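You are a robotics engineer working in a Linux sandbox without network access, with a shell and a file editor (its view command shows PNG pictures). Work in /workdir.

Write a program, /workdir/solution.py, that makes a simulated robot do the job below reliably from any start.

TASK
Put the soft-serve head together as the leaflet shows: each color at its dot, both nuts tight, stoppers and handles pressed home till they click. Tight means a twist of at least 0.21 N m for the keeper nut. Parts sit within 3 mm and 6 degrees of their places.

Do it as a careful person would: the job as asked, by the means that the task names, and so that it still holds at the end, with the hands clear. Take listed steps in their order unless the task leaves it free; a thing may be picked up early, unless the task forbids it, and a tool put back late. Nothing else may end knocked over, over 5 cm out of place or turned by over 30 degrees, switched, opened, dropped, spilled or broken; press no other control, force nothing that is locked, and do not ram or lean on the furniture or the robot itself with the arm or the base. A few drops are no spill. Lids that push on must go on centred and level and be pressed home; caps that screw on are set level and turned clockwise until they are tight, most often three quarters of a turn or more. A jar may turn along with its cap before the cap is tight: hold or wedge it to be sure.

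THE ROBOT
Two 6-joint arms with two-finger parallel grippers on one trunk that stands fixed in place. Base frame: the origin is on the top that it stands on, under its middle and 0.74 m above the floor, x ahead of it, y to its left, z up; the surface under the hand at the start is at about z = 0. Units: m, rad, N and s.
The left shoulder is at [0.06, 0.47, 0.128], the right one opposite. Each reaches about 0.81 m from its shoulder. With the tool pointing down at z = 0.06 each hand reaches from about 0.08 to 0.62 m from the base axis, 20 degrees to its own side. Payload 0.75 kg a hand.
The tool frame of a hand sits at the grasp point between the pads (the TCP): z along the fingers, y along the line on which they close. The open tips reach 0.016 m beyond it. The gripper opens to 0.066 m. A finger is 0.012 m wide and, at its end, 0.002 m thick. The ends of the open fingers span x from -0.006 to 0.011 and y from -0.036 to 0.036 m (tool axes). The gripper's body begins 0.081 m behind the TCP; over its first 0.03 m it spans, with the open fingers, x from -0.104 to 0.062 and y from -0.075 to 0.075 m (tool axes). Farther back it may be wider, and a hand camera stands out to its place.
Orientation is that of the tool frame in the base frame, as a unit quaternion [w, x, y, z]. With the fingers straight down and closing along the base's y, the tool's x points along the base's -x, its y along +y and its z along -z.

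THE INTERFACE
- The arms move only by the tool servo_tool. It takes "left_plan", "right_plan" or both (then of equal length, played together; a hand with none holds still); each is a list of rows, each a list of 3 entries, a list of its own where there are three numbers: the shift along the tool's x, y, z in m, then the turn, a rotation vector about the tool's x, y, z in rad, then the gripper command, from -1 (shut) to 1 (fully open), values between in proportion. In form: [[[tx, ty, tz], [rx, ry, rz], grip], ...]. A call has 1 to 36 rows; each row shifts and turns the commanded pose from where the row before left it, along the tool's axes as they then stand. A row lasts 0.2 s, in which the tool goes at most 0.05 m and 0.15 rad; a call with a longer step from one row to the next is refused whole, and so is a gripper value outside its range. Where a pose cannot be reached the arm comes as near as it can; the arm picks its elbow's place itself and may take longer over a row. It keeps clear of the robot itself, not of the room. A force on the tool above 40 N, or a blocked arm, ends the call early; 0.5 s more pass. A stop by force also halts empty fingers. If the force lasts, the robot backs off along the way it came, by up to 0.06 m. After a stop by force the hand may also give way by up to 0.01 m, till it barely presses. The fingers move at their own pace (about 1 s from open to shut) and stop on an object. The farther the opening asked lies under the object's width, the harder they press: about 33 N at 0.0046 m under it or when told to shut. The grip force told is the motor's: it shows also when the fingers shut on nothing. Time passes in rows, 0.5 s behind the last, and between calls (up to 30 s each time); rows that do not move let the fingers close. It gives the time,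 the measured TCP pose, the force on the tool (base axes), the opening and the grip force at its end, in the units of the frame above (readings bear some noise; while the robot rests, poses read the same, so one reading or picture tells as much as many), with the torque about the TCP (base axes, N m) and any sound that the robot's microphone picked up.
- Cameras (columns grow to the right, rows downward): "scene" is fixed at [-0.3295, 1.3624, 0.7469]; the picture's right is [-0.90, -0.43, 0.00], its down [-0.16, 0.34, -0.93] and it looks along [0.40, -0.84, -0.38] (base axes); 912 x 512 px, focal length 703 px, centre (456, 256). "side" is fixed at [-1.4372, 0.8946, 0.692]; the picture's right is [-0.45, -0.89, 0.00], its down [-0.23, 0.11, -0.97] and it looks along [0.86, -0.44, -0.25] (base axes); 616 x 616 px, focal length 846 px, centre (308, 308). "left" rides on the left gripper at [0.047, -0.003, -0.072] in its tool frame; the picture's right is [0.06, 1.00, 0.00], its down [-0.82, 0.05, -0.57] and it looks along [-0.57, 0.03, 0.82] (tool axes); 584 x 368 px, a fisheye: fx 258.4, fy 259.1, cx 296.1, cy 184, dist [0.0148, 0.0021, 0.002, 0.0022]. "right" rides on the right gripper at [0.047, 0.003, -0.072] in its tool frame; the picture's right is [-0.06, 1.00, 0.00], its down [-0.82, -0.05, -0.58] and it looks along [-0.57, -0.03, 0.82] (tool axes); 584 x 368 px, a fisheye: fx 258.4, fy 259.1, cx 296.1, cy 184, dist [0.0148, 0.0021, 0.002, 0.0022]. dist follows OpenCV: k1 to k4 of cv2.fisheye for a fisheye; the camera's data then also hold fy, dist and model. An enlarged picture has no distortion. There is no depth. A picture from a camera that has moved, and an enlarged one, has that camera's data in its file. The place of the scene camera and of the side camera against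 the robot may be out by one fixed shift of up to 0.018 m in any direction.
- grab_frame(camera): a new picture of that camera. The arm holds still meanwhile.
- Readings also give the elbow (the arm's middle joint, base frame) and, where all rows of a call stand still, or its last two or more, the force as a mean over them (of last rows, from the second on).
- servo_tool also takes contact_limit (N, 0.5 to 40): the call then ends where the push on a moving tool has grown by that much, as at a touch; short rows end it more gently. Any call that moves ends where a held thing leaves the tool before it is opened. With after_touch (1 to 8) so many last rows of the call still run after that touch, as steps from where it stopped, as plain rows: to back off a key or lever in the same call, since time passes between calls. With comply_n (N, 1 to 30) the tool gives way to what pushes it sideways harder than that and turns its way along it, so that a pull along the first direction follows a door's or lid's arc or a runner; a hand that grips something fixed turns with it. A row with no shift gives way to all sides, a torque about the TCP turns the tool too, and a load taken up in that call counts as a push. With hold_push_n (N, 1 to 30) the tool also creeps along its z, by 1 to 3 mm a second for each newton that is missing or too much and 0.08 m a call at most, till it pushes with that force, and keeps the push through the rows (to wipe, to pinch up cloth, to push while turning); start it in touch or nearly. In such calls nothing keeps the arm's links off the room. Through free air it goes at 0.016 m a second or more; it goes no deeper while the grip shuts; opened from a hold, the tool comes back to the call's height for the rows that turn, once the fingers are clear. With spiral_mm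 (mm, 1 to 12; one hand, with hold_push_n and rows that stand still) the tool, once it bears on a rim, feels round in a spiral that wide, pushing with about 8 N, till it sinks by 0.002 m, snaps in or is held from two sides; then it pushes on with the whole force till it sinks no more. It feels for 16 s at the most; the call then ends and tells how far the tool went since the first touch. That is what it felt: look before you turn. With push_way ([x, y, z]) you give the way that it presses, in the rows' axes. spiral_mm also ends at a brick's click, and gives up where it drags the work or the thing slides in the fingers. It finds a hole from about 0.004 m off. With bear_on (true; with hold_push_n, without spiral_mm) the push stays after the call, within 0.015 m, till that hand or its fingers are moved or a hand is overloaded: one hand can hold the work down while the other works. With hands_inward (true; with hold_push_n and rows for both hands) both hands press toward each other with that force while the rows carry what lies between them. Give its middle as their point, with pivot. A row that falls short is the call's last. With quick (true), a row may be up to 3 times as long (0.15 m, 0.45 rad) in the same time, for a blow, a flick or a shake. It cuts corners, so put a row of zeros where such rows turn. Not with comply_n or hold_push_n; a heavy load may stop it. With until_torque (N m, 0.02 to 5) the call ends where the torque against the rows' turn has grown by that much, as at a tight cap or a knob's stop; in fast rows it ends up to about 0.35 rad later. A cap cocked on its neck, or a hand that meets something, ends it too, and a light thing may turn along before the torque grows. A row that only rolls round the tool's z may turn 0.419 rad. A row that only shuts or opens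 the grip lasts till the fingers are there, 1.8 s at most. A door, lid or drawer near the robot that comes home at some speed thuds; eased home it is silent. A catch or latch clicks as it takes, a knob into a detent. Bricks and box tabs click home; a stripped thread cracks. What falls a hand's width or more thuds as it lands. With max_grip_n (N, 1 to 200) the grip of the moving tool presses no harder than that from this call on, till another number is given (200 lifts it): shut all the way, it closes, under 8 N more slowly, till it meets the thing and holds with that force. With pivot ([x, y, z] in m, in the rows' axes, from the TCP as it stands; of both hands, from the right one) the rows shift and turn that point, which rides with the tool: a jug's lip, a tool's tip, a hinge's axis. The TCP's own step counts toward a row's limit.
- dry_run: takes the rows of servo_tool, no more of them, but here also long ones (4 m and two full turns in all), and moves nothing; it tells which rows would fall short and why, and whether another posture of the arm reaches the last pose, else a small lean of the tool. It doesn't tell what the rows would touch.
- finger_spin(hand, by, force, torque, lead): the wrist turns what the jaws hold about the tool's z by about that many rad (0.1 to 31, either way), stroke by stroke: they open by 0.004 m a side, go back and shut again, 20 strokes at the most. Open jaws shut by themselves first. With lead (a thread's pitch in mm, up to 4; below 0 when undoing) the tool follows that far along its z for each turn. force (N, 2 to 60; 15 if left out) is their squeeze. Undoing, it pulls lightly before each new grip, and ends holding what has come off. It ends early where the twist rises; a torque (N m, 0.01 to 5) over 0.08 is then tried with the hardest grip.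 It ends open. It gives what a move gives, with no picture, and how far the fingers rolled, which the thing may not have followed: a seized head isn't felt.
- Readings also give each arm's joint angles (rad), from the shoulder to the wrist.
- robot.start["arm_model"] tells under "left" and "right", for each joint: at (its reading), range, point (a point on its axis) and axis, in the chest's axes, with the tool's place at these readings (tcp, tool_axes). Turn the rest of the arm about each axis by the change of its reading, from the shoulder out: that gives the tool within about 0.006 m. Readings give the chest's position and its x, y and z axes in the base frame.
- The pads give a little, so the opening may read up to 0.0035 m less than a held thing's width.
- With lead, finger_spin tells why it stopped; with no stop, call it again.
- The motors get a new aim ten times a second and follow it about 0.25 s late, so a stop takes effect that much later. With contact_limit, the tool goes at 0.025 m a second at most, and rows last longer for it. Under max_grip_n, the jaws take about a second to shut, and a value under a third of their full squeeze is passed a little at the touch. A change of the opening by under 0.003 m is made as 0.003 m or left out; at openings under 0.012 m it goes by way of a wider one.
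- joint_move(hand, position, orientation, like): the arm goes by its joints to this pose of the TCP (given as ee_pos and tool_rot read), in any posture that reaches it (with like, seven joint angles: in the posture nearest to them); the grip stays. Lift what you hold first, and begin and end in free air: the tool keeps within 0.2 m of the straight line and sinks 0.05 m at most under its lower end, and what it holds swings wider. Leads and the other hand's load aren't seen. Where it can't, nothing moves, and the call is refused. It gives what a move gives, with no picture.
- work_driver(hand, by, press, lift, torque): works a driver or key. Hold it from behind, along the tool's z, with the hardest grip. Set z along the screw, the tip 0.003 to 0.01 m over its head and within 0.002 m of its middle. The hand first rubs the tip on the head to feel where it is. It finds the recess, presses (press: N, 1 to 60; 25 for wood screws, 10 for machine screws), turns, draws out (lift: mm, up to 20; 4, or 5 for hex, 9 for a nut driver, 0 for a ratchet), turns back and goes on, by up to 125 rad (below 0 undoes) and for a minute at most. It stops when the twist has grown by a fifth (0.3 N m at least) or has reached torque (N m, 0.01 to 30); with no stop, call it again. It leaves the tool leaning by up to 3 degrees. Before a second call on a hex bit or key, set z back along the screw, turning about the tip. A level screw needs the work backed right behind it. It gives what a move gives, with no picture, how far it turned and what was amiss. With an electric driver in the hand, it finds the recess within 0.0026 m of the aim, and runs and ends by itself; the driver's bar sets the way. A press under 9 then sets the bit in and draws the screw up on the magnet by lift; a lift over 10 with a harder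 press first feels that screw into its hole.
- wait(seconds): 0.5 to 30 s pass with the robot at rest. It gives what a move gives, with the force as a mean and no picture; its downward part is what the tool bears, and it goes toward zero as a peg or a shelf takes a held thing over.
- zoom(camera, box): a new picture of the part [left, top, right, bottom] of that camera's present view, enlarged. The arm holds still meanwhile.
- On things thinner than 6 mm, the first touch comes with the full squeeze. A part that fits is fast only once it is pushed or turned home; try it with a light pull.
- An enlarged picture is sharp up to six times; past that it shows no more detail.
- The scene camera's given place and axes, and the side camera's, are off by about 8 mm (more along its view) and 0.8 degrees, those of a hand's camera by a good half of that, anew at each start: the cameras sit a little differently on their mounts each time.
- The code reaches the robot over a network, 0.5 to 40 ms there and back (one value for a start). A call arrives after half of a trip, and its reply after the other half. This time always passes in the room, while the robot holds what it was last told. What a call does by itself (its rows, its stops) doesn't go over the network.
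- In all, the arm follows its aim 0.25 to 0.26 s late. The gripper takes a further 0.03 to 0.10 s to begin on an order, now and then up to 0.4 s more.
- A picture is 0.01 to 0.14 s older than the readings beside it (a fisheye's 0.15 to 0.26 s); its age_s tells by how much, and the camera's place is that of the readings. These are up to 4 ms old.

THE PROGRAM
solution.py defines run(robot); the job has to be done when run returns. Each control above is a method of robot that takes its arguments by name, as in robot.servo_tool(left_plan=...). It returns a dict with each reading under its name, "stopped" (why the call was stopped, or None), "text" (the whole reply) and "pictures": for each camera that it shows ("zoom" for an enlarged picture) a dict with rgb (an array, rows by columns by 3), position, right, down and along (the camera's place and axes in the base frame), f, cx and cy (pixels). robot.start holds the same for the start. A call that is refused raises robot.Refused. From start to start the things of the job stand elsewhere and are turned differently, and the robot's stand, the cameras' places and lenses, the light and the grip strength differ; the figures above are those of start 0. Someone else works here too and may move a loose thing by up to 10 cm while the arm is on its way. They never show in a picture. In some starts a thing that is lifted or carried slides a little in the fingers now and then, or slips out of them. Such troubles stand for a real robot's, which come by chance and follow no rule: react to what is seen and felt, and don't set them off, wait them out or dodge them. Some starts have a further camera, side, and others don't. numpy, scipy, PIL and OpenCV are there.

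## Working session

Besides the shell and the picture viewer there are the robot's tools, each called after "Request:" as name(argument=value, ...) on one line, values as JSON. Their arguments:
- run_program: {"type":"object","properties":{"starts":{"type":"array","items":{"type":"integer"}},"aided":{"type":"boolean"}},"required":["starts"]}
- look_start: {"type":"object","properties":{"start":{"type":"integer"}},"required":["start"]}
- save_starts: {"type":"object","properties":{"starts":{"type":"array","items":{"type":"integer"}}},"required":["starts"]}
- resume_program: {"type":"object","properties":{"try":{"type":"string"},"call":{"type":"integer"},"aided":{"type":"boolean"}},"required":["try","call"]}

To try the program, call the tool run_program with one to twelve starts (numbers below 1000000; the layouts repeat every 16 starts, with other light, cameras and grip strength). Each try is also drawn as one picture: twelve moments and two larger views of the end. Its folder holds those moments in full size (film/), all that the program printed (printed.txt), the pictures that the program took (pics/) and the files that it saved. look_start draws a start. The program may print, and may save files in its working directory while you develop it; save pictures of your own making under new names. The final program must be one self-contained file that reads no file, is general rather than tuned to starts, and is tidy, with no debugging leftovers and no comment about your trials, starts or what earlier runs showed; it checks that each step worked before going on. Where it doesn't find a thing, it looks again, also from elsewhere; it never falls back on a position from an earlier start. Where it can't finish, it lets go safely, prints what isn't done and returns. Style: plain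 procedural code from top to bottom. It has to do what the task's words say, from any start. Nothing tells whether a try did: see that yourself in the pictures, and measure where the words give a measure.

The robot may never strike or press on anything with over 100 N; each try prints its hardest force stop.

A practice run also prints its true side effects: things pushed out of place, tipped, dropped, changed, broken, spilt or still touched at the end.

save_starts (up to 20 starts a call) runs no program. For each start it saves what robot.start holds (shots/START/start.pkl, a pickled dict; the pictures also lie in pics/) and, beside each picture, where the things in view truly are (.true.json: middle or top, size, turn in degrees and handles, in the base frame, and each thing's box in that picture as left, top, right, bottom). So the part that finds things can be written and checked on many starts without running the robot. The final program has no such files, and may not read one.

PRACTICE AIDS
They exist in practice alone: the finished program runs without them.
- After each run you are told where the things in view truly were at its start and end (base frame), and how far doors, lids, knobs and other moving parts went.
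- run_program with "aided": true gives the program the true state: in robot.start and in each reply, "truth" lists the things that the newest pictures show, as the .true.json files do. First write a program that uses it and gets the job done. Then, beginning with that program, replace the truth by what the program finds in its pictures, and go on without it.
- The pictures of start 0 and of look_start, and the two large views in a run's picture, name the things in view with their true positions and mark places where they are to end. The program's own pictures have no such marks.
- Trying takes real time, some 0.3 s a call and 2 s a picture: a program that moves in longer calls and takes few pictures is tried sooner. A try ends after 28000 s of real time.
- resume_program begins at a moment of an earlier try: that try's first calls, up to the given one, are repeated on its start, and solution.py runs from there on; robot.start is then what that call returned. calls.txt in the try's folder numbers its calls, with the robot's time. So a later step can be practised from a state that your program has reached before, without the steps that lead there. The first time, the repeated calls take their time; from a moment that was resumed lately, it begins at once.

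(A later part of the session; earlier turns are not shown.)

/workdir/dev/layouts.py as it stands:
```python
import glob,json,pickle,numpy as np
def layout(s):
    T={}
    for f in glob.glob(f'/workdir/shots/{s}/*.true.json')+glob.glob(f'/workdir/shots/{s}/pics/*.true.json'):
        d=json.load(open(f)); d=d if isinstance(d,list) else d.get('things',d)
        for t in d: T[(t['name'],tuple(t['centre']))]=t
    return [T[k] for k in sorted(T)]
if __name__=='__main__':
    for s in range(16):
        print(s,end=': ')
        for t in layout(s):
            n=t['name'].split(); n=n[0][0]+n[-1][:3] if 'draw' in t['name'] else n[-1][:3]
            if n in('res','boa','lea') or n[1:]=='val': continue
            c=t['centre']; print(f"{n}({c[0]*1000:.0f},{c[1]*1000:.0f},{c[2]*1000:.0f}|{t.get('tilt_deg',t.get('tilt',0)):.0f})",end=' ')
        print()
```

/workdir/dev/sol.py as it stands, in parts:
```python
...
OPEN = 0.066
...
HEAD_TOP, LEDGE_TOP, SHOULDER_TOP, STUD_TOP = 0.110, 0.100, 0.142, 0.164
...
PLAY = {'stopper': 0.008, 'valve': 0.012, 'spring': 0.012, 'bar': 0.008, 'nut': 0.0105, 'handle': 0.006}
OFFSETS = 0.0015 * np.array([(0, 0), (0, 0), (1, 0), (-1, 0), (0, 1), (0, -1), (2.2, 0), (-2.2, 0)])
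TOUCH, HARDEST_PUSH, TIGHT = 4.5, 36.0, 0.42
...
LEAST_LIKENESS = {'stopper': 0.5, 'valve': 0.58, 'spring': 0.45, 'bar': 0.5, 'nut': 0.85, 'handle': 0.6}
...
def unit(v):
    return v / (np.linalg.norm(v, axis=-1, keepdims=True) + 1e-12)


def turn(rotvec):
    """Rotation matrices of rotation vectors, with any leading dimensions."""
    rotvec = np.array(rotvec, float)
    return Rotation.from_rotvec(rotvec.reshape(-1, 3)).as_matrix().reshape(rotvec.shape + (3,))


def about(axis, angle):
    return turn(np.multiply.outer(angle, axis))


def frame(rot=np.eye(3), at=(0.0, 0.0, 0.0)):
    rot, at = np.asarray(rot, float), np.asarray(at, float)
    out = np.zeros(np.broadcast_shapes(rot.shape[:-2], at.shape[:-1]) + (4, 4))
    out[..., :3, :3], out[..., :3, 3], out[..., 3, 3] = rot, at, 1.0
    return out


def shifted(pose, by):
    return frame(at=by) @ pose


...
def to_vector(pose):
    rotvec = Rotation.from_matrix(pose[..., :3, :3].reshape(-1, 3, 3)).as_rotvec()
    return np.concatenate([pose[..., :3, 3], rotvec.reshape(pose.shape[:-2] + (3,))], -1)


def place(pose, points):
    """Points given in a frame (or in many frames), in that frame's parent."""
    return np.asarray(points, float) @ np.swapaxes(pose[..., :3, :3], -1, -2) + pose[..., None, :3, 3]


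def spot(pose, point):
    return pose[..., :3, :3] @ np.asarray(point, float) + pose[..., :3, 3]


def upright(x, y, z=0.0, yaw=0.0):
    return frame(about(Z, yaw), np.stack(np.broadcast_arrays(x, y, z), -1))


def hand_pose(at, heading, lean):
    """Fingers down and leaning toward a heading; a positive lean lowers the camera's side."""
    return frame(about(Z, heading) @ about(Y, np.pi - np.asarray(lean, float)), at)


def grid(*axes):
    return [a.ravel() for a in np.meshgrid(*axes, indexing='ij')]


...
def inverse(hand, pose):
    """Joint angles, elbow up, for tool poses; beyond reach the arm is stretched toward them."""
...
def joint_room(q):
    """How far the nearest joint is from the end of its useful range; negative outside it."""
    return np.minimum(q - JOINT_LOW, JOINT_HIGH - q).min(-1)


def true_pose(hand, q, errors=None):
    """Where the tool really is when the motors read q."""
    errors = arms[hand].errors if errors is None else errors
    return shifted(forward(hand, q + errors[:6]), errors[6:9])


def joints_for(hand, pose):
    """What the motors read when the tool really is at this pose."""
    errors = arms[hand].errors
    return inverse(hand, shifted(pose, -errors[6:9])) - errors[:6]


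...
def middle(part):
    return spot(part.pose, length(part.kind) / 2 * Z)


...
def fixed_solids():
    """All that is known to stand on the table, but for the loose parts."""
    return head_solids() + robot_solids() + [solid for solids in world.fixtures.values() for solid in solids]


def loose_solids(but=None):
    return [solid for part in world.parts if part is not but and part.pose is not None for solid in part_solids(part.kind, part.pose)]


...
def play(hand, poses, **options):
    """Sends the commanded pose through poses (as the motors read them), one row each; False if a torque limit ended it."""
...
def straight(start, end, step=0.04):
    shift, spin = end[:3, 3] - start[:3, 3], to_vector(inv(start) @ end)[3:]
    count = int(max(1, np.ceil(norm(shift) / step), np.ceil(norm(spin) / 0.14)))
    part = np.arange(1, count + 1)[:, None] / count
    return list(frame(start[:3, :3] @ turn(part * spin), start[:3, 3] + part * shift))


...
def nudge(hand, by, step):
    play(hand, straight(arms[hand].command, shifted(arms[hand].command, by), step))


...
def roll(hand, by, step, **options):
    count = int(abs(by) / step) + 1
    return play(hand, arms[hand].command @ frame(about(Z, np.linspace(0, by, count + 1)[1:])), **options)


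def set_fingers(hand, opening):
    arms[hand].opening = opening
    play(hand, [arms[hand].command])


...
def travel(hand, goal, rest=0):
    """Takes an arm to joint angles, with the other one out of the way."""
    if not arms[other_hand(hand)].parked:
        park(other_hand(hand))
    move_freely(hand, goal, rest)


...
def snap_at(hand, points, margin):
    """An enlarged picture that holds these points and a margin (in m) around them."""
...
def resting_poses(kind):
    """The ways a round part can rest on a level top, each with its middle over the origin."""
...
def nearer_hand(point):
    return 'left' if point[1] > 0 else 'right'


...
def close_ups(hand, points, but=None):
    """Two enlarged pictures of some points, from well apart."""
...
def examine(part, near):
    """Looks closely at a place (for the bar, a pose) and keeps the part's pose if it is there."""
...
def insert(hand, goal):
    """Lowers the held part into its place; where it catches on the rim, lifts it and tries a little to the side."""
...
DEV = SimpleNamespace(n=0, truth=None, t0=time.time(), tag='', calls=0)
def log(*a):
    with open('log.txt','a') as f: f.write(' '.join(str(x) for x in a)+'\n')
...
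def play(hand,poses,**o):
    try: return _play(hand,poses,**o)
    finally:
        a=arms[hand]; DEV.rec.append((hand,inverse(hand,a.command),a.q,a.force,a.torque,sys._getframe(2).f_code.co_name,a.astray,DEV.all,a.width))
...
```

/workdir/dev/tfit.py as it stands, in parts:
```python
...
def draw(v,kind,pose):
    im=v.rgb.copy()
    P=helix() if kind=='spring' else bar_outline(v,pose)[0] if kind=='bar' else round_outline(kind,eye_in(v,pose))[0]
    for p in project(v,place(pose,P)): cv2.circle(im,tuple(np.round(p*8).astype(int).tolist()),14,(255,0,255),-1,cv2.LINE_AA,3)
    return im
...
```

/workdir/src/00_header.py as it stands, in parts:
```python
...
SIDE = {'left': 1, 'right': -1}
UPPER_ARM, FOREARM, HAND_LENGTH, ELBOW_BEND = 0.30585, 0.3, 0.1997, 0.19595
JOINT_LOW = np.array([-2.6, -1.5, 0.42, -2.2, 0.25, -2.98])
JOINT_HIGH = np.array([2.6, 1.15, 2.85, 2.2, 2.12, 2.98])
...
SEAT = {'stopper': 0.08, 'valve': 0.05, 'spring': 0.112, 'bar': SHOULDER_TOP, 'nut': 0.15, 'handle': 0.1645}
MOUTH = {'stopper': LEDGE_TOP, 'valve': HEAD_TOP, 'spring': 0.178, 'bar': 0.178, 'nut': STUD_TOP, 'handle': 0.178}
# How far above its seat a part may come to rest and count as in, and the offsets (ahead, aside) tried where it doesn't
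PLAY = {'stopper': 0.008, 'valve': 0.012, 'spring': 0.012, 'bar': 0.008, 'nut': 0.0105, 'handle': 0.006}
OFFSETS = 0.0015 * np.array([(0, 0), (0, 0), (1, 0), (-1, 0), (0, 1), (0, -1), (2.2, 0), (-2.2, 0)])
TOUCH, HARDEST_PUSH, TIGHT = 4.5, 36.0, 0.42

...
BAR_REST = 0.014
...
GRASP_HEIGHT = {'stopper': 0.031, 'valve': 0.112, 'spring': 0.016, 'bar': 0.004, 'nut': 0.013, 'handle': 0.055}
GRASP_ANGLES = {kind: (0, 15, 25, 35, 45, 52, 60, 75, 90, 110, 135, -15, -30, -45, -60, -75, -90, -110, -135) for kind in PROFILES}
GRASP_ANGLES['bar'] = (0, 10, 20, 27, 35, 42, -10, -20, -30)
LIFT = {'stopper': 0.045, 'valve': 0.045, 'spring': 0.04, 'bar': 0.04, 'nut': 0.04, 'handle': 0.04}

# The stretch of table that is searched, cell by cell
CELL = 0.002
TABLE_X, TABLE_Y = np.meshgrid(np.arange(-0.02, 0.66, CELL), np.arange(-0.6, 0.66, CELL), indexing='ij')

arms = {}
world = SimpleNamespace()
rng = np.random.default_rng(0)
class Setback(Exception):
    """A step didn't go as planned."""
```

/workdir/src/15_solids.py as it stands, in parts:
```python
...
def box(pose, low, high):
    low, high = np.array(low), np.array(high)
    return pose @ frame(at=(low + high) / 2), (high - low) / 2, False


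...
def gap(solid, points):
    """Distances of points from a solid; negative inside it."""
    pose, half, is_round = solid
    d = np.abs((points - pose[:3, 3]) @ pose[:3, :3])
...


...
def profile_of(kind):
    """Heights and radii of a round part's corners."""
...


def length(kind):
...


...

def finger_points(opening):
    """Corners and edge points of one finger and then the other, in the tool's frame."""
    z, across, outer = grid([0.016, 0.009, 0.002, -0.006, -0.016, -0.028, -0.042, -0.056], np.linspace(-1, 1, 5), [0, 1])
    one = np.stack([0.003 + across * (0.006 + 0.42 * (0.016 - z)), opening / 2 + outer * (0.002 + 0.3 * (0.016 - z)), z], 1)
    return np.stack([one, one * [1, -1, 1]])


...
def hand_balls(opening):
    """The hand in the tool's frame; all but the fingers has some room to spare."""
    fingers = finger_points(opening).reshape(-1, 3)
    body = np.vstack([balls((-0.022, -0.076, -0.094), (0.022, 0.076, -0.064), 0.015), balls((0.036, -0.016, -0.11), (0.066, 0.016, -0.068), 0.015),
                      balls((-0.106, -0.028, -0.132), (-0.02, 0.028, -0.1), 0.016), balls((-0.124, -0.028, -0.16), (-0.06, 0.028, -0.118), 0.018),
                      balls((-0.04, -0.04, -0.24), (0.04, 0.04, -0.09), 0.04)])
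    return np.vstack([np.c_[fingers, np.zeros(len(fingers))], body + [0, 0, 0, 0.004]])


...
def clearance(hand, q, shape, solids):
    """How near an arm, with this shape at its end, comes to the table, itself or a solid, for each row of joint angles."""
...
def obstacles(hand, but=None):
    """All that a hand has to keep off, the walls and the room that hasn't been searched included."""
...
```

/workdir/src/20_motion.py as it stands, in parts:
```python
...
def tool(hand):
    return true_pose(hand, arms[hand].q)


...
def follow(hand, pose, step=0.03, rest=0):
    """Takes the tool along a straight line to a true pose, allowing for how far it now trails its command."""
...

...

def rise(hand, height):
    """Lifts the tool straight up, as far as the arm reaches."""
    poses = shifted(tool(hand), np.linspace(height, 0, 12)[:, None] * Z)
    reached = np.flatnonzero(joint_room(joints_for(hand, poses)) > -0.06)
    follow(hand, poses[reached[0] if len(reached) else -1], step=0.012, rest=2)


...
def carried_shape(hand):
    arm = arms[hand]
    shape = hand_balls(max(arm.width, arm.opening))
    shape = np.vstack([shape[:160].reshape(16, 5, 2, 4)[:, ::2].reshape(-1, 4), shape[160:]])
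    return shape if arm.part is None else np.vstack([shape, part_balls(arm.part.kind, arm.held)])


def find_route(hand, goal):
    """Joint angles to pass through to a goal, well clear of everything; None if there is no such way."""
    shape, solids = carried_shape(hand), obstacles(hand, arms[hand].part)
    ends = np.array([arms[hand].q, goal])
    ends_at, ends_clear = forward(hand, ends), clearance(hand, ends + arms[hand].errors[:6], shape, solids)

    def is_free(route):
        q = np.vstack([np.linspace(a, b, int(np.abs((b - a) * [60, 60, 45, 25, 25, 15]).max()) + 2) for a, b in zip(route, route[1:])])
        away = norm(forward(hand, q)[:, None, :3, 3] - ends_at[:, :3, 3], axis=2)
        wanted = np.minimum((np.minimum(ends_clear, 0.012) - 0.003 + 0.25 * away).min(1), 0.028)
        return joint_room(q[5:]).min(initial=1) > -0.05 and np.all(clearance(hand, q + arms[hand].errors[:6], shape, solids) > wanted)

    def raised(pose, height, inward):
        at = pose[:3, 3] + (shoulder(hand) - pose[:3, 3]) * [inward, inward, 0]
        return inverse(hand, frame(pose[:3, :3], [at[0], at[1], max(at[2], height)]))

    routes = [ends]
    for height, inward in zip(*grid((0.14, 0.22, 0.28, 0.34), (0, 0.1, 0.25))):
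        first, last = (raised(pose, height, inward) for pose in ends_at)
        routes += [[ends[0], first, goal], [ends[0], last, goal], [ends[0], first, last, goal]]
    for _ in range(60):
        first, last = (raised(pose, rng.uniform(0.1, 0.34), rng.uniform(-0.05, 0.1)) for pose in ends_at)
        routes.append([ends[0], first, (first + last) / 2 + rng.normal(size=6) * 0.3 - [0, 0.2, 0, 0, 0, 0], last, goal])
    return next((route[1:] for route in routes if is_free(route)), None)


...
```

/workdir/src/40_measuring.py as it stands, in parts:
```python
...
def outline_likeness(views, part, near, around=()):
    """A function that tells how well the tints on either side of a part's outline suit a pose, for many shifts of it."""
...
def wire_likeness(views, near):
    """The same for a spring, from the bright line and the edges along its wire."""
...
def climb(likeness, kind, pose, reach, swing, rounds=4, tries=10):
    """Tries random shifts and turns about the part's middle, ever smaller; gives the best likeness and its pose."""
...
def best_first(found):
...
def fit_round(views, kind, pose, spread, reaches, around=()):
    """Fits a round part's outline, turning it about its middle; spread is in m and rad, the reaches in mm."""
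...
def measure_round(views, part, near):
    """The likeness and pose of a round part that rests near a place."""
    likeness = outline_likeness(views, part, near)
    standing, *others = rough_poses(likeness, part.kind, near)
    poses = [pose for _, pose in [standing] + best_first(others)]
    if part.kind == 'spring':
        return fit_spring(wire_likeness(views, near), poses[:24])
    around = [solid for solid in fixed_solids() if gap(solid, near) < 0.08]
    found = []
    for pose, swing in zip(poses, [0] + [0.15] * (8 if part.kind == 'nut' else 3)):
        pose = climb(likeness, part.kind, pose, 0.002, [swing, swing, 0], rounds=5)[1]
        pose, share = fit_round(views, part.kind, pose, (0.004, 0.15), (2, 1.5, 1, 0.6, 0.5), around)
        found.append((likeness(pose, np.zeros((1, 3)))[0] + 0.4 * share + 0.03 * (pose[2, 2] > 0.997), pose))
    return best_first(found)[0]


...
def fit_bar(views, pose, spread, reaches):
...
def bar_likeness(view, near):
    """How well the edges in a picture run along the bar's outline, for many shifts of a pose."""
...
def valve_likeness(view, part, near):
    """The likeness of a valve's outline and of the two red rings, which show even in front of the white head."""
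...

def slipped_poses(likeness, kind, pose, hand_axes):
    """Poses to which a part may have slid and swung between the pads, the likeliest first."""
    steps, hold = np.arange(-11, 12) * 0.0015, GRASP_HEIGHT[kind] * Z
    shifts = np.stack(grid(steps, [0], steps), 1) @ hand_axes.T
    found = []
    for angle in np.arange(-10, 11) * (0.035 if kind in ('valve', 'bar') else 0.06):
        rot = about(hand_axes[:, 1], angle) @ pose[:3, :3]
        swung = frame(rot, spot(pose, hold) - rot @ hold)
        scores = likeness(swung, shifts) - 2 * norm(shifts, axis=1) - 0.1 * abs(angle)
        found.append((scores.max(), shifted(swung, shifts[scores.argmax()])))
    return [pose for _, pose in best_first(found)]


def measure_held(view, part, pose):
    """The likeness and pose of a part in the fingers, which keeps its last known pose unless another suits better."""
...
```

```bash
cd /workdir && python3 - <<'EOF'
import re
def sub(path, old, new, count=1):
    s=open(path).read()
    assert s.count(old)>=1, (path, old)
    assert count!=1 or s.count(old)==1, (path, old, s.count(old))
    open(path,'w').write(s.replace(old,new))
H='src/00_header.py'
sub(H,"JOINT_LOW = np.array([-2.6, -1.5, 0.42, -2.2, 0.25, -2.98])","JOINT_LOW = np.array([-2.6, -1.5, 0.38, -2.2, 0.25, -2.98])")
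sub(H,"'nut': 0.0105, 'handle': 0.006}","'nut': 0.009, 'handle': 0.006}")
sub(H,"TOUCH, HARDEST_PUSH, TIGHT = 4.5, 36.0, 0.42","TOUCH, HARDEST_PUSH, TIGHT = 6.5, 36.0, 0.42  # N, N and N m")
M='src/20_motion.py'
sub(M,'''def rise(hand, height):
    """Lifts the tool straight up, as far as the arm reaches."""
    poses = shifted(tool(hand), np.linspace(height, 0, 12)[:, None] * Z)
    reached = np.flatnonzero(joint_room(joints_for(hand, poses)) > -0.06)
    follow(hand, poses[reached[0] if len(reached) else -1], step=0.012, rest=2)
''','''def above(hand, pose, height):
    """A tool pose, raised by a height or by as much of it as the arm reaches."""
    poses = shifted(pose, np.linspace(height, 0, 25)[:, None] * Z)
    reached = np.flatnonzero(joint_room(joints_for(hand, poses)) > -0.04)
    return poses[reached[0] if len(reached) else -1]


def rise(hand, height):
    follow(hand, above(hand, tool(hand), height), step=0.012, rest=2)
''')
sub(M,'''        return joint_room(q[5:]).min(initial=1) > -0.05 and np.all(clearance(hand, q + arms[hand].errors[:6], shape, solids) > wanted)
''','''        return all(np.all(clearance(hand, q[k::4] + arms[hand].errors[:6], shape, solids) > wanted[k::4]) for k in range(min(4, len(q))))
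''')
sub(M,'''        return inverse(hand, frame(pose[:3, :3], [at[0], at[1], max(at[2], height)]))
''','''        return np.clip(inverse(hand, frame(pose[:3, :3], [at[0], at[1], max(at[2], height)])), JOINT_LOW, JOINT_HIGH)
''')
sub(M,'''    for _ in range(60):
        first, last = (raised(pose, rng.uniform(0.1, 0.34), rng.uniform(-0.05, 0.1)) for pose in ends_at)
        routes.append([ends[0], first, (first + last) / 2 + rng.normal(size=6) * 0.3 - [0, 0.2, 0, 0, 0, 0], last, goal])
''','''    for _ in range(150):
        first, last = (raised(shifted(pose, 0.02 * rng.normal(size=3)), rng.uniform(0.1, 0.34), rng.uniform(-0.05, 0.15)) for pose in ends_at)
        between = np.clip((first + last) / 2 + rng.normal(size=6) * 0.3 - [0, 0.2, 0, 0, 0, 0], JOINT_LOW, JOINT_HIGH)
        routes.append([ends[0], first, between, last, goal])
''')
S='src/15_solids.py'
sub(S,'''def finger_points(opening):''','''def rest_solids(pose):
    """The rest under the bar: two cross pieces and a low spine."""
    return [box(pose, (-0.022, y - 0.007, -BAR_REST), (0.022, y + 0.007, 0)) for y in (-0.07, 0.07)] + [box(pose, (-0.005, -0.07, -BAR_REST), (0.005, 0.07, -0.008))]


def widened(solid, by):
    pose, half, is_round = solid
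    return pose, half + [by, by, 0], is_round


def finger_points(opening):''')
EOF
sed -n 186,198p runs/021_start8/log.txt | cut -c1-250; python3 - <<'EOF'
import sys; sys.path.insert(0,'/workdir/dev')
from layouts import layout
for t in layout(0): print(t)
EOF
```

```text
   grip 0.0267 0.028
   hold 123 0.83 foot [-0.1 -0.1 -0.1] axis [-0.1 -0.1  0.2] 0.0267 T[ 2.8  0.6 -1.3] tilt 90/90
   carry 1.44 [ 1.03  0.39  2.28  1.83  0.86 -2.65]
   hold 124 0.78 foot [-0.1 -0.1  0.3] axis [-0.1  0.4  0.2] 0.0267 T[-0.1  1.2 -0.6] tilt 1/0
   [call 594 t=839.6] right hand out of reach, approached as far as the arm can: row 5 (row 5: joint 6 at its end (1 is at the shoulder); short by 0.003 m and 0.052 rad)
   [call 599 t=847.3] right hand out of reach, approached as far as the arm can: row 3 (row 3: joint 6 at its end (1 is at the shoulder); short by 0.003 m and 0.035 rad)
   [call 602 t=853.5] right hand out of reach, approached as far as the arm can: row 4 (row 4: joint 6 at its end (1 is at the shoulder); short by 0.003 m and 0.035 rad)
   lower 9 [ 39.  -77.3  20.2] [-142.  -73.   28.] [ 1.6  2.3 -2.1] -1.6
   [call 611 t=869.3] right hand out of reach, approached as far as the arm can: row 1 (row 1: joint 6 at its end (1 is at the shoulder); short by 0.004 m and 0.017 rad)
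   sink 26.2/-0.5 25.3/0.1 25.0/0.2 25.4/1.6 25.0/0.6 24.8/1.2 24.2/0.1 24.1/0.9 24.1/2.0 23.8/2.4 23.5/2.3 23.0/3.1 [ 32.9 -81.   23. ]
!! nut black no place to look from call 492
!! nut black no place to look from call 494
!! nut black no place to look from call 496
{'name': 'bar rest', 'centre': [0.23, 0.008, 0.007], 'size': [0.154, 0.044, 0.014], 'yaw': -63.0, 'tilt': 0, 'foot_top_z': [0.0, 0.014], 'box': [178, -10, 296, 68]}
{'name': 'chocolate draw handle', 'centre': [0.447, -0.299, 0.012], 'size': [0.026, 0.026, 0.067], 'yaw': -32.0, 'tilt': 87, 'foot_top_z': [-0.006, 0.029], 'box': [78, 140, 107, 166]}
{'name': 'chocolate draw valve', 'centre': [0.435, 0.255, 0.072], 'size': [0.028, 0.028, 0.128], 'yaw': -87.0, 'tilt': 0, 'foot_top_z': [0.008, 0.136]}
{'name': 'handle board', 'centre': [0.284, -0.246, 0.015], 'size': [0.2, 0.17, 0.029], 'yaw': -84.0, 'tilt': 0, 'foot_top_z': [0.0, 0.029], 'box': [34, 0, 165, 131]}
{'name': 'keeper bar', 'centre': [0.23, 0.008, 0.018], 'size': [0.224, 0.03, 0.008], 'yaw': -63.0, 'tilt': 0, 'foot_top_z': [0.014, 0.022], 'box': [162, -14, 321, 74]}
{'name': 'keeper nut', 'centre': [0.278, -0.269, 0.018], 'size': [0.028, 0.028, 0.02], 'yaw': 151.0, 'tilt': 0, 'foot_top_z': [0.008, 0.028], 'box': [70, 61, 92, 83]}
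{'name': 'keeper nut', 'centre': [0.413, -0.392, 0.01], 'size': [0.028, 0.028, 0.02], 'yaw': 25.0, 'tilt': 0, 'foot_top_z': [0.0, 0.02], 'box': [52, 132, 66, 149]}
{'name': 'prime stopper', 'centre': [0.212, -0.12, 0.009], 'size': [0.018, 0.018, 0.04], 'yaw': -102.0, 'tilt': 90, 'foot_top_z': [0.0, 0.018], 'box': [143, 4, 164, 36]}
{'name': 'prime stopper', 'centre': [0.271, -0.222, 0.017], 'size': [0.018, 0.018, 0.04], 'yaw': 59.0, 'tilt': 90, 'foot_top_z': [0.006, 0.028], 'box': [92, 50, 109, 79]}
{'name': 'return spring', 'centre': [0.074, 0.112, 0.015], 'size': [0.022, 0.022, 0.029], 'yaw': 5.0, 'tilt': 0, 'foot_top_z': [0.0, 0.029], 'box': [316, -90, 339, -67]}
{'name': 'return spring', 'centre': [0.24, 0.253, 0.015], 'size': [0.022, 0.022, 0.029], 'yaw': -50.0, 'tilt': 0, 'foot_top_z': [0.0, 0.029], 'box': [401, 48, 424, 67]}
{'name': 'return spring', 'centre': [0.466, 0.158, 0.015], 'size': [0.022, 0.022, 0.029], 'yaw': -120.0, 'tilt': 0, 'foot_top_z': [0.0, 0.029], 'box': [319, 174, 332, 193]}
{'name': 'twist draw handle', 'centre': [0.331, -0.457, 0.012], 'size': [0.026, 0.026, 0.067], 'yaw': -95.0, 'tilt': 87, 'foot_top_z': [-0.006, 0.029], 'box': [20, 85, 43, 122]}
{'name': 'twist draw valve', 'centre': [0.43, 0.367, 0.072], 'size': [0.028, 0.028, 0.128], 'yaw': -87.0, 'tilt': 0, 'foot_top_z': [0.008, 0.136]}
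{'name': 'vanilla draw handle', 'centre': [0.292, -0.173, 0.02], 'size': [0.026, 0.026, 0.067], 'yaw': 0.0, 'tilt': 87, 'foot_top_z': [0.002, 0.037], 'box': [105, 60, 146, 87]}
{'name': 'vanilla draw valve', 'centre': [0.433, 0.311, 0.072], 'size': [0.028, 0.028, 0.128], 'yaw': -87.0, 'tilt': 0, 'foot_top_z': [0.008, 0.136]}
```

```bash
cd /workdir && cat > src/60_planning.py <<'EOF'


# ---------------------------------------------------------------- choosing grasps

def grasps_of(kind):
    """Ways to hold a part: the tool's pose in the part's frame, the width, and a cost.

    The angle between the fingers and the part's axis is positive where the camera is on the side of its foot.
    The bar may also be held aslant, which keeps the hand off a head close by.
    """
    found, height = [], GRASP_HEIGHT[kind]
    width = 0.03 if kind == 'bar' else 2 * np.interp(height, *profile_of(kind)) + 0.001 * (kind == 'nut')
    for angle, tip, slant in product(np.radians(GRASP_ANGLES[kind]), (0.005, 0.009, 0.014), (0, 0.26, -0.26) if kind == 'bar' else (0,)):
        pose = frame(about(Y, slant), height * Z) @ hand_pose(0 * Z, np.pi / 2 * (kind == 'bar'), angle)
        found.append((pose @ frame(at=(-0.003 * (kind != 'nut'), 0, tip - 0.016)), width + 0.004 * abs(slant), 25 * (0.014 - tip) + 4 * abs(slant)))
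    if kind in ('spring', 'stopper', 'nut'):
        for angle in (-np.pi / 2, np.pi / 2):
            pose = frame(about(X, angle), length(kind) / 2 * Z) @ frame(at=(-0.003, 0, -0.011))
            found.append((pose, length(kind), 1.5))
    return [SimpleNamespace(pose=pose, width=width, cost=cost) for pose, width, cost in found]


def fitting_cost(kind, pose):
    """How badly a tool pose, in a part's frame, suits fitting that part."""
    angle = np.degrees(np.arctan2(-pose[2, 0], -pose[2, 2]))
    return np.inf if abs(pose[2, 1]) > 0.5 else np.interp(angle, *zip(*FITTING_ANGLES[kind]), np.inf, np.inf)


def spins_for(kind, pose, grasp):
    """Turns about a part's own axis at which a grasp is worth trying."""
    if kind == 'bar':
        return np.array([0, np.pi])
    if abs(pose[2, 2]) > 0.6:
        return np.arange(0, 2 * np.pi, np.pi / 18)
    down, fingers = -pose[2, :3], grasp.pose[:3, 2]
    straight_down = np.arctan2(down[1], down[0]) - np.arctan2(fingers[1], fingers[0])
    return straight_down + (np.array([0, -0.2, 0.2, -0.45, 0.45]) if abs(grasp.pose[2, 1]) < 0.5 else np.arange(-0.75, 0.8, 0.25))


def postures(hand, kind, poses, grasp, solids, rise, spare=0.005):
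    """For each of a part's poses, the cost and tool pose of the best way to have it in a grasp, coming from above."""
    spins = [spins_for(kind, pose, grasp) for pose in poses]
    owner = np.repeat(np.arange(len(poses)), [len(spin) for spin in spins])
    tools = np.array(poses)[owner] @ frame(about(Z, np.concatenate(spins))) @ grasp.pose
    lean = np.arccos(np.clip(-tools[:, 2, 2], -1, 1))
    q = joints_for(hand, tools)
    room = np.minimum(joint_room(q), joint_room(joints_for(hand, shifted(tools, rise * Z))))
    cost = np.full(len(tools), np.inf)
    good = np.flatnonzero((lean < 1.15) & (room > 0))
    if len(good):
        shape, boards = hand_balls(grasp.width + 2 * spare), [widened(solid, 0.005) for side in SIDE for solid in world.fixtures.get(side, [])]
        clear, off_boards = (clearance(hand, q[good] + arms[hand].errors[:6], *pair) for pair in ((shape, solids), (shape[:60], boards)))
        cost[good] = (0.5 * lean[good] ** 2 + 2 * np.maximum(0.3 - room[good], 0) + 0.15 * np.abs(q[good, 3]) + 0.03 * np.abs(q[good, 5])
                      + 0.7 * np.maximum(0.8 - q[good, 4], 0) + 2 * np.abs(tools[good, 2, 1]) ** 2
                      + np.where(clear > 0.001, 200 * np.maximum(0.005 - clear, 0), np.inf) + 500 * np.maximum(0.001 - off_boards, 0))
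    best = [np.flatnonzero(owner == k)[cost[owner == k].argmin()] for k in range(len(poses))]
    return cost[best], tools[best]


def resting_places(part):
    """Poses in which a part may be laid down for a new grasp, and their costs; the bar goes back to where it lay."""
    if part.kind == 'bar':
        return [part.origin], np.zeros(1)
    spots = np.stack(grid(np.arange(0.1, 0.52, 0.02), np.arange(-0.5, 0.51, 0.02), [0.01]), 1)
    free = np.min([gap(solid, spots) for solid in obstacles('left', part)], 0)
    free[np.hypot(spots[:, 0] - 0.06, np.abs(spots[:, 1]) - 0.47) < 0.2] = 0
    chosen = []
    while free.max() > min(length(part.kind) / 2, 0.03) + 0.02 and len(chosen) < 20:
        chosen.append((spots[free.argmax()] * [1, 1, 0], 20 * max(0.06 - free.max(), 0)))
        free[norm(spots - spots[free.argmax()], axis=1) < 0.08] = 0
    lying = [pose for pose in resting_poses(part.kind) if abs(pose[2, 2]) < 0.1][::2]
    poses = lying * (part.kind != 'valve') + [frame()] * (part.kind in ('nut', 'spring', 'valve'))
    return [shifted(pose, at) for at, _ in chosen for pose in poses], np.repeat([cost for _, cost in chosen], len(poses))


def either_way(part, pose):
    """A spring is the same either way up."""
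    return [pose] + [pose @ frame(about(X, np.pi), length('spring') * Z)] * (part.kind == 'spring')


def best_of_each_hand(options, cost):
    return [option for hand in SIDE for option in sorted((o for o in options if o.hand == hand and np.isfinite(cost(o))), key=cost)[:9]]


def plan_move(part, goal):
    """The cheapest next move that brings a part to its goal: straight there, or to a resting place for a new grasp."""
    solids = {hand: obstacles(hand, part) for hand in SIDE}
    starts, options = either_way(part, part.pose), []
    for hand, grasp in product(SIDE, grasps_of(part.kind)):
        costs, tools = postures(hand, part.kind, starts, grasp, solids[hand], lift_for(part))
        costs += [2 * sum(hand == tried and norm((pose - tool) * [1, 1, 1, 12]) < 0.35 for tried, pose in part.failed) for tool in tools]
        end = fitting_cost(part.kind, grasp.pose)
        if np.isfinite(end):
            end += postures(hand, part.kind, [goal.pose], grasp, solids[hand], goal.rise, 0.003)[0][0]
        pick = costs.min() + grasp.cost
        options.append(SimpleNamespace(hand=hand, grasp=grasp, start=starts[costs.argmin()], tool=tools[costs.argmin()],
                                       pick=pick, end=end, cost=pick + end, rest=None))
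    best = min(options, key=lambda option: option.cost)
    places, place_costs = resting_places(part) if best.cost > 2.0 and part.kind != 'bar' and not part.placed else ([], [])
    if len(places):
        def there(option):
            return postures(option.hand, part.kind, places, option.grasp, solids[option.hand], 0.03)[0]

        onward = 9 + rng.random(len(places))
        for option in best_of_each_hand(options, lambda option: option.end + option.grasp.cost):
            onward = np.minimum(onward, there(option) + option.grasp.cost + option.end)
        for option in best_of_each_hand(options, lambda option: option.pick):
            costs = option.pick + there(option) + place_costs + onward + 0.3
            if costs.min() < best.cost:
                best = SimpleNamespace(**{**vars(option), 'cost': costs.min(), 'rest': places[costs.argmin()]})
    if not np.isfinite(best.cost):
        raise Setback('no grasp can be found')
    return best


def lift_for(part):
    """How far a part has to be lifted before it travels."""
    on_head = norm(part.pose[:2, 3] - world.head[:2, 3]) < 0.12 and part.pose[2, 3] > 0.04
    return max(LIFT, on_head * (MOUTH[part.kind] + 0.006 - part.pose[2, 3])) * (0.6 if part.placed else 1)


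def goal_at(kind, x, y):
    """Where a part is to go, given in the head's frame, and how far above that it has to arrive."""
    return SimpleNamespace(pose=world.head @ frame(at=(x, y, SEAT[kind])), rise=MOUTH[kind] - SEAT[kind] + 0.006)
EOF
python3 - <<'EOF'
def sub(path, old, new, count=1):
    s=open(path).read()
    assert s.count(old)>=1, (path, old)
    assert count!=1 or s.count(old)==1, (path, old, s.count(old))
    open(path,'w').write(s.replace(old,new))
H='/workdir/src/00_header.py'
sub(H,"""GRASP_ANGLES['bar'] = (0, 10, 20, 27, 35, 42, -10, -20, -30)
LIFT = {'stopper': 0.045, 'valve': 0.045, 'spring': 0.04, 'bar': 0.04, 'nut': 0.04, 'handle': 0.04}
""","""GRASP_ANGLES['bar'] = (0, 10, 20, 27, 35, 42, -10, -20, -30)
LIFT = 0.04
# The angles at which parts may be held while they are fitted, each with a cost that is high where the camera sees them badly
FITTING_ANGLES = {'stopper': ((-68, 2), (-10, 2), (0, 0), (68, 0)), 'handle': ((-68, 2), (-10, 2), (0, 0), (68, 0)),
                  'valve': ((-68, 1.5), (-15, 1.2), (0, 0.4), (15, 0), (25, 0), (68, 0.7)), 'nut': ((-8, 0), (8, 0)),
                  'spring': ((-68, 0.3), (-10, 0.3), (0, 0), (68, 0)), 'bar': ((-45, 0.3), (-10, 0.3), (0, 0), (55, 0))}
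""")
S='/workdir/src/15_solids.py'
sub(S,'''    """The hand in the tool's frame; all but the fingers has some room to spare."""
    fingers = finger_points(opening).reshape(-1, 3)
''','''    """The hand in the tool's frame, from the fingertips up; all but the fingers has some room to spare."""
    fingers = finger_points(opening).swapaxes(0, 1).reshape(-1, 3)
''')
M='/workdir/src/20_motion.py'
sub(M,"shape[:160].reshape(16, 5, 2, 4)[:, ::2]","shape[:160].reshape(8, 5, 4, 4)[:, ::2]")
EOF
```

```text
(no output)
```

```bash
cd /workdir && python3 - <<'EOF'
def sub(path, old, new, count=1):
    s=open(path).read()
    assert s.count(old)>=1, (path, old)
    assert count!=1 or s.count(old)==1, (path, old, s.count(old))
    open(path,'w').write(s.replace(old,new))
P='/workdir/src/60_planning.py'
sub(P,'''    """How far a part has to be lifted before it travels."""
    on_head = norm(part.pose[:2, 3] - world.head[:2, 3]) < 0.12 and part.pose[2, 3] > 0.04
    return max(LIFT, on_head * (MOUTH[part.kind] + 0.006 - part.pose[2, 3])) * (0.6 if part.placed else 1)
''','''    """How far the hand has to be able to rise with a part; one that is stuck halfway has to come out of or off the head."""
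    on_head = norm(part.pose[:2, 3] - world.head[:2, 3]) < 0.12 and part.pose[2, 3] > 0.04
    return 0.02 if part.placed else max(LIFT, on_head * (MOUTH[part.kind] + 0.006 - part.pose[2, 3]))
''')
G='/workdir/src/40_measuring.py'
sub(G,'''def slipped_poses(''','''def likeness_for(views, part, near, around=()):
    if part.kind == 'bar':
        return bar_likeness(views[-1], near)
    return wire_likeness(views, near) if part.kind == 'spring' else outline_likeness(views, part, near, around)


def screens(part, near):
    """What may hide a part that is near a place."""
    return [solid for solid in fixed_solids() + loose_solids(part) if gap(solid, near) < 0.08]


def measure_seated(views, part, seat):
    """The likeness and pose of a part that sits on its seat, or is stuck on its way there."""
    near = spot(seat, length(part.kind) / 2 * Z)
    likeness = likeness_for(views, part, near, screens(part, near))
    shifts = np.stack(grid(*[np.linspace(-0.002, 0.002, 5)] * 2, np.linspace(-0.003, 0.003, 7)), 1)
    spins = {'spring': np.arange(8) * np.pi / 4, 'nut': (0, 0.26, 0.52)}.get(part.kind, (0,))
    found = []
    for height, spin in product(np.arange(0, MOUTH[part.kind] - SEAT[part.kind] + 0.003, 0.006), spins):
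        pose = seat @ upright(0, 0, height, spin)
        scores = likeness(pose, shifts)
        found.append((scores.max() - 2 * height, shifted(pose, shifts[scores.argmax()])))
    return best_first(found)[0]


def slipped_poses(''')
sub(G,'''    if part.kind == 'bar':
        likeness = bar_likeness(view, near)
    elif part.kind == 'valve':
        likeness = valve_likeness(view, part, near)
    else:
        likeness = wire_likeness([view], near) if part.kind == 'spring' else outline_likeness([view], part, near)
    found = []
    for start in [pose] + slipped_poses(likeness, part.kind, pose, true_pose(view.hand, view.q)[:3, :3])[:3]:
        if part.kind == 'bar':
            fitted, share = fit_bar([view], start, [0.001, 0.002, 0.002, 0.04, 0.03, 0.02], (2, 1.2, 0.8, 0.5, 0.4))
        elif part.kind == 'spring':
            fitted, share = climb(likeness, 'spring', start, 0.0005, [0.02, 0.02, 0.15], rounds=3)[1], 0
        else:
            fitted, share = fit_round([view], part.kind, start, (0.004, 0.1) if found else (0.001, 0.03), (1.2, 1) * bool(found) + (0.8, 0.5, 0.3, 0.2, 0.2))
        found.append((likeness(fitted, still)[0] + 0.4 * share + (0 if found else 0.03), fitted))
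    if part.kind == 'spring':
        found[0] = (found[0][0] + 0.08, pose)
    DEV.found = found
    return best_first(found)[0]
''','''    likeness = valve_likeness(view, part, near) if part.kind == 'valve' else likeness_for([view], part, near)

    def fit_from(start, spread, reaches):
        if part.kind == 'spring':
            return climb(likeness, 'spring', start, 0.0005, [0.02, 0.02, 0.15], rounds=3)
        if part.kind == 'bar':
            fitted, share = fit_bar([view], start, [0.001, 0.002, 0.002, 0.04, 0.03, 0.02], (2, 1.2, 0.8, 0.5, 0.4))
        else:
            fitted, share = fit_round([view], part.kind, start, spread, reaches + (0.8, 0.5, 0.3, 0.2, 0.2))
        return likeness(fitted, still)[0] + 0.4 * share, fitted

    score, fitted = fit_from(pose, (0.001, 0.03), ())
    unmoved = (score + 0.11, pose) if part.kind == 'spring' else (score + 0.03, fitted)
    starts = slipped_poses(likeness, part.kind, pose, true_pose(view.hand, view.q)[:3, :3])[:3]
    return best_first([unmoved] + [fit_from(start, (0.004, 0.1), (1.2, 1)) for start in starts])[0]
''')
sub(G,'''    around = [solid for solid in fixed_solids() if gap(solid, near) < 0.08]
''','''    around = [solid for solid in fixed_solids() if gap(solid, near) < 0.08]
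''')
EOF
cat > src/70_handling.py <<'EOF'


# ---------------------------------------------------------------- taking, holding and laying down parts

def extent(kind, pose):
    """Points at the ends of a part."""
    return place(pose, [[0, y, 0.008] for y in (-0.112, 0, 0.112)] if kind == 'bar' else [0 * Z, length(kind) * Z])


def refit(hand, part):
    """The likeness and pose, in a new picture, of a resting part that should still be where it was seen."""
    pose, near = part.pose, middle(part)
    views = [snap_at(hand, extent(part.kind, pose), 0.02)]
    DEV.view = views[0]
    if part.kind == 'bar':
        return fit_bar(views, pose, [0.0015] * 3 + [0.04] * 3, (3, 2, 1.2, 0.8, 0.6, 0.5))[::-1]
    likeness = likeness_for(views, part, near, screens(part, near))
    if part.kind == 'spring':
        return climb(likeness, 'spring', pose, 0.0015, [0.04, 0.04, 0.08], rounds=6)
    shifts = np.stack(grid(*[np.linspace(-0.003, 0.003, 9)] * 2, [0]), 1)
    pose = shifted(pose, shifts[likeness(pose, shifts).argmax()])
    pose, share = fit_round(views, part.kind, pose, (0.0015, 0.04), (1.5, 1, 0.6, 0.4, 0.3), screens(part, near))
    return likeness(pose, np.zeros((1, 3)))[0] + 0.4 * share, pose


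def long_axis(kind, pose):
    return pose[:3, 1 if kind == 'bar' else 2]


def carried_along(old, new, kind):
    """The least shift and turn about the vertical that take a part from one pose to another."""
    rot, at = turn(np.cross(long_axis(kind, old), long_axis(kind, new)) * Z), GRASP_HEIGHT[kind] * Z
    return frame(rot, spot(new, at) - rot @ spot(old, at))


def squeezed(kind, held):
    """A part's pose in the tool's frame once the pads have squared and centred it."""
    axis = long_axis(kind, held)
    endwise = abs(axis[1]) > 0.7
    rot = turn(np.cross(axis, unit(axis * ([0, 1, 0] if endwise else [1, 0, 1])))) @ held[:3, :3]
    at = (length(kind) / 2 if endwise else GRASP_HEIGHT[kind]) * Z
    return frame(rot, spot(held, at) * [1, 0, 1] - rot @ at)


def squared(kind, pose, goal):
    """A part's pose, put on a goal with the least turn."""
    if kind == 'bar':
        return goal @ frame(about(Z, np.pi * (pose[:3, 0] @ goal[:3, 0] < 0)))
    across = np.cross(pose[:3, 2], goal[:3, 2])
    return frame(about(unit(across), np.arctan2(norm(across), pose[:3, 2] @ goal[:3, 2])) @ pose[:3, :3], goal[:3, 3])


def miss_of(hand, pose, point):
    """How far a point that rides with the tool is from where it would be at a pose."""
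    return spot(tool(hand), point) - spot(pose, point)


def lower_onto(hand, pose, point, within):
    """Comes down on a pose; the last millimetres serve to take out the offset that the joints' friction leaves."""
    follow(hand, above(hand, pose, 0.012), step=0.008)
    for count in range(10):
        miss = miss_of(hand, pose, point)
        if (norm(miss[:2]) < max(within, 0.00025 * count) and miss[2] < 0.001) or arms[hand].force[2] > TOUCH:
            break
        follow(hand, shifted(pose, min(miss[2], max(0.5 * miss[2] - 0.0005, 0)) * Z), step=0.0015)
    log('   lower', count, (miss_of(hand, pose, point) * 1000).round(1), (to_vector(tool(hand) @ inv(pose))[3:] * 1000).round(), arms[hand].force)


def sink(hand, pose, point, touch=TOUCH, step=0.004):
    """Goes on down toward a pose in short steps, till it is there or something holds the tool up; gives what is left."""
    before = np.inf
    trace = []
    for _ in range(40):
        miss = miss_of(hand, pose, point)
        left = miss[2]
        trace.append(f'{left * 1000:.1f}/{arms[hand].force[2]:.1f}')
        if left < 0.0003 or arms[hand].force[2] > touch + (0 if before - left < 0.001 else TOUCH):
            break
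        before, down = left, min(step, left + 0.001)
        if norm(miss[:2]) > 0.0012:
            follow(hand, shifted(pose, (left - down) * Z), step=0.002)
        else:
            nudge(hand, -down * Z, 0.002)
    log('   sink', *trace, (miss_of(hand, pose, point) * 1000).round(1))
    return left


def measure_hold(hand):
    """Measures how the part lies in the fingers, in which it may have slid."""
    arm, part = arms[hand], arms[hand].part
    pose = tool(hand) @ arm.held
    view = snap_at(hand, extent(part.kind, pose), 0.025)
    score, pose = measure_held(view, part, pose)
    held = inv(tool(hand)) @ pose
    log('   hold', view.n, f'{score:.2f}', 'foot', ((held[:3, 3] - arm.held[:3, 3]) * 1000).round(1), 'axis', ((held[:3, 2] - arm.held[:3, 2]) * 57).round(1), arm.width, DEV.err(part, pose))
    DEV.draw(view, part.kind, pose)
    arm.held = held


def lose(part, near):
    part.pose, part.placed, part.last = None, False, near


def take(part, move):
    """Grips a part from above, after a last look at where it is, and lifts it unless it only has to be made fast."""
    hand, arm, lift = move.hand, arms[move.hand], max(lift_for(part), LIFT)
    part.failed.append((hand, move.tool))
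    arm.opening = min(move.grasp.width + 0.022, OPEN)
    travel(hand, joints_for(hand, above(hand, move.tool, LIFT)), rest=2)
    score, pose = refit(hand, part)
    log('   last look', DEV.view.n, f'{score:.2f}', ((to_vector(pose) - to_vector(part.pose)) * 1000).round(1), DEV.err(part, pose))
    DEV.draw(DEV.view, part.kind, pose)
    if score < 0.8 * LEAST_LIKENESS[part.kind]:
        lose(part, middle(part))
        raise Setback('the part is no longer where it was')
    aim = carried_along(part.pose, pose, part.kind) @ move.tool
    arm.opening = move.grasp.width + 0.01
    lower_onto(hand, aim, 0 * Z, 0.001)
    if miss_of(hand, aim, 0 * Z)[2] < 0.004:
        set_fingers(hand, 0.0)
    log('   grip', arm.width, move.grasp.width)
    if not -0.0045 < arm.width - move.grasp.width < 0.002:
        lose(part, middle(part))
        raise Setback('the part was not gripped')
    part.failed.pop()
    arm.part, arm.held_width = part, arm.width
    arm.held = squeezed(part.kind, inv(tool(hand)) @ pose @ inv(part.pose) @ move.start)
    part.pose, part.origin = None, part.pose
    if not part.placed:
        rise(hand, lift + 0.015)
        measure_hold(hand)


def let_go(hand, height):
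    """Opens the fingers round the part, which stays where it is, and lifts the hand clear."""
    arm, part = arms[hand], arms[hand].part
    part.pose, arm.part = tool(hand) @ arm.held, None
    set_fingers(hand, arm.held_width + 0.011)
    rise(hand, height)


def carry_to(hand, poses, costs, height):
    """Carries the part to well over a height above the best of some poses; gives that pose, turned as the part arrives."""
    arm = arms[hand]
    grasp = SimpleNamespace(pose=inv(arm.held), width=arm.width)
    effort, tools = postures(hand, arm.part.kind, poses, grasp, obstacles(hand), height, 0.0015)
    best = np.argmin(effort + costs)
    log('   carry', effort[best].round(2), joints_for(hand, tools[best]).round(2))
    if not np.isfinite(effort[best]):
        raise Setback('the part cannot be put there as it is held')
    travel(hand, joints_for(hand, above(hand, tools[best], height + 0.02)), rest=2)
    return tools[best] @ arm.held


def aim_at(hand, pose):
    """The tool pose that puts the held part at a pose, by a new look at how it is held."""
    arm = arms[hand]
    measure_hold(hand)
    return squared(arm.part.kind, tool(hand) @ arm.held, pose) @ inv(arm.held)


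def lay_down(hand, poses, costs):
    """Lays the held part gently on the table, and measures how it has come to rest."""
    arm, part = arms[hand], arms[hand].part
    pose = aim_at(hand, carry_to(hand, poses, costs, 0.03))
    centre = spot(arm.held, length(part.kind) / 2 * Z)
    lower_onto(hand, shifted(pose, 0.003 * Z), centre, 0.002)
    sink(hand, shifted(pose, -0.003 * Z), centre, 5.0, 0.0015)
    let_go(hand, 0.05)
    pose = part.pose
    lose(part, middle(part))
    examine(part, pose if part.kind == 'bar' else part.last)
EOF
cat > src/75_fitting.py <<'EOF'


# ---------------------------------------------------------------- fitting parts

def insert(hand, goal):
    """Lowers the held part into its place; where it catches on the rim, lifts it and tries a little to the side."""
    arm, kind = arms[hand], arms[hand].part.kind
    depth = MOUTH[kind] - SEAT[kind]
    seat = carry_to(hand, [goal.pose], 0, goal.rise)
    aside = unit(tool(hand)[:3, 1] * [1, 1, 0])
    for offset in OFFSETS @ [np.cross(aside, Z), aside]:
        aim, foot = shifted(aim_at(hand, seat), offset), arm.held[:3, 3]
        if np.isinf(fitting_cost(kind, inv(arm.held))):
            raise Setback('the part has swung round in the fingers')
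        lower_onto(hand, shifted(aim, (depth + 0.002) * Z), foot, 0.0006)
        left = sink(hand, aim, foot)
        if kind == 'valve' and 0.002 < left < depth - 0.008:
            left = sink(hand, aim, foot, 2 * TOUCH)
        if left < PLAY[kind]:
            return
        DEV.look(hand, 'blocked')
        rise(hand, goal.rise + 0.012 - left)
    raise Setback('the part does not go in')


def press_home(hand):
    """Pushes straight down, harder and harder, till the click; then takes the load off the arm."""
    arm = arms[hand]
    start, unloaded = tool(hand), shifted(arm.command, 0.006 * Z)
    trace = []
    for _ in range(40):
        sunk = -miss_of(hand, start, 0 * Z)[2]
        trace.append(f'{sunk * 1000:.1f}/{norm((tool(hand) - start)[:2, 3]) * 1000:.1f}/{arm.force[2]:.0f},{norm(arm.force[:2]):.0f}')
        if world.clicked or norm(arm.force) > HARDEST_PUSH or sunk > 0.012:
            break
        follow(hand, shifted(start, -(sunk + (0.003 if norm(arm.force) < 27 else 0.0015)) * Z), step=0.002)
    log('   press', *trace, world.clicked)
    play(hand, straight(arm.command, unloaded, 0.01))
    return world.clicked


def grip_anew(hand, goal):
    """Lets go of the nut, turns the wrist back and takes the nut again, with the tool along the stud."""
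    set_fingers(hand, 0.038)
    roll(hand, -2.7 - arms[hand].q[5], 0.4)
    pose = tool(hand)
    follow(hand, frame(turn(np.cross(pose[:3, 2], -Z)) @ pose[:3, :3], goal.pose[:3, 3] + 0.025 * Z), step=0.002)
    set_fingers(hand, 0.0)


def tighten(hand, goal):
    """Turns the nut clockwise, stroke by stroke, till the twist shows that it is tight."""
    arm = arms[hand]
    nudge(hand, 0.003 * Z, 0.004)
    turned = 0
    for stroke in range(14):
        if stroke or norm(tool(hand)[:2, 2]) > 0.035:
            grip_anew(hand, goal)
        free, before = arm.torque[2], arm.q[5]
        if not roll(hand, 2.7 - arm.q[5], 0.1, until_torque=0.1):
            twists = [0, 0]
            while arm.q[5] < 2.85 and len(twists) < 25:
                roll(hand, 0.04, 0.015)
                twists.append(arm.torque[2])
                if min(twists[-2:]) > TIGHT:
                    log('   tight', f'{turned + arm.q[5] - before:.1f}', np.round(twists, 2), (inverse(hand, arm.command) - arm.q)[5].round(3))
                    roll(hand, -0.07, 0.04)
                    return True
            log('   creep', np.round(twists, 2))
        turned += arm.q[5] - before
        log('   stroke', f'{turned:.1f}', free, arm.torque[2], arm.width, (spot(inv(goal.pose), tool(hand)[:3, 3]) * 1000).round(1))
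    return False


def seen_at(views, part, goal):
    """Whether pictures show a part at its goal, or stuck on its way there; if so, keeps its pose."""
    score, pose = measure_seated(views, part, goal.pose)
    log('   check', [v.n for v in views], f'{score:.2f}', ((pose - goal.pose)[:3, 3] * 1000).round(1), DEV.err(part, pose))
    DEV.draw(views[-1], part.kind, pose)
    if score < SEATED_LIKENESS[part.kind]:
        return False
    part.pose, part.placed = pose, pose[2, 3] - SEAT[part.kind] < PLAY[part.kind]
    return True


def look_at_goal(part, goal):
    points = extent(part.kind, goal.pose)
    points[:, 2] = np.maximum(points[:, 2], HEAD_TOP + 0.003)
    return seen_at(close_ups(nearer_hand(goal.pose[:3, 3]), points, part), part, goal)


def fit(hand, goal):
    """Puts the held part in its place, makes it fast, lets go and looks whether it sits there."""
    part = arms[hand].part
    world.clicked = False
    if not part.placed:
        insert(hand, goal)
    part.placed = True
    if part.kind in FASTENED and not part.fast:
        part.fast = tighten(hand, goal) if part.kind == 'nut' else press_home(hand)
    let_go(hand, max(goal.rise + 0.01, 0.05))
    views = [snap_at(hand, extent(part.kind, part.pose), 0.025)]
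    if not (seen_at(views, part, goal) and is_home(part, goal)) and not look_at_goal(part, goal):
        lose(part, middle(part))
        raise Setback('the part is not in its place')


def is_home(part, goal):
    return part.placed and part.pose is not None and part.pose[2, 3] - goal.pose[2, 3] < 0.0035 and (part.fast or part.kind not in FASTENED)
EOF
```

```text
(no output)
```

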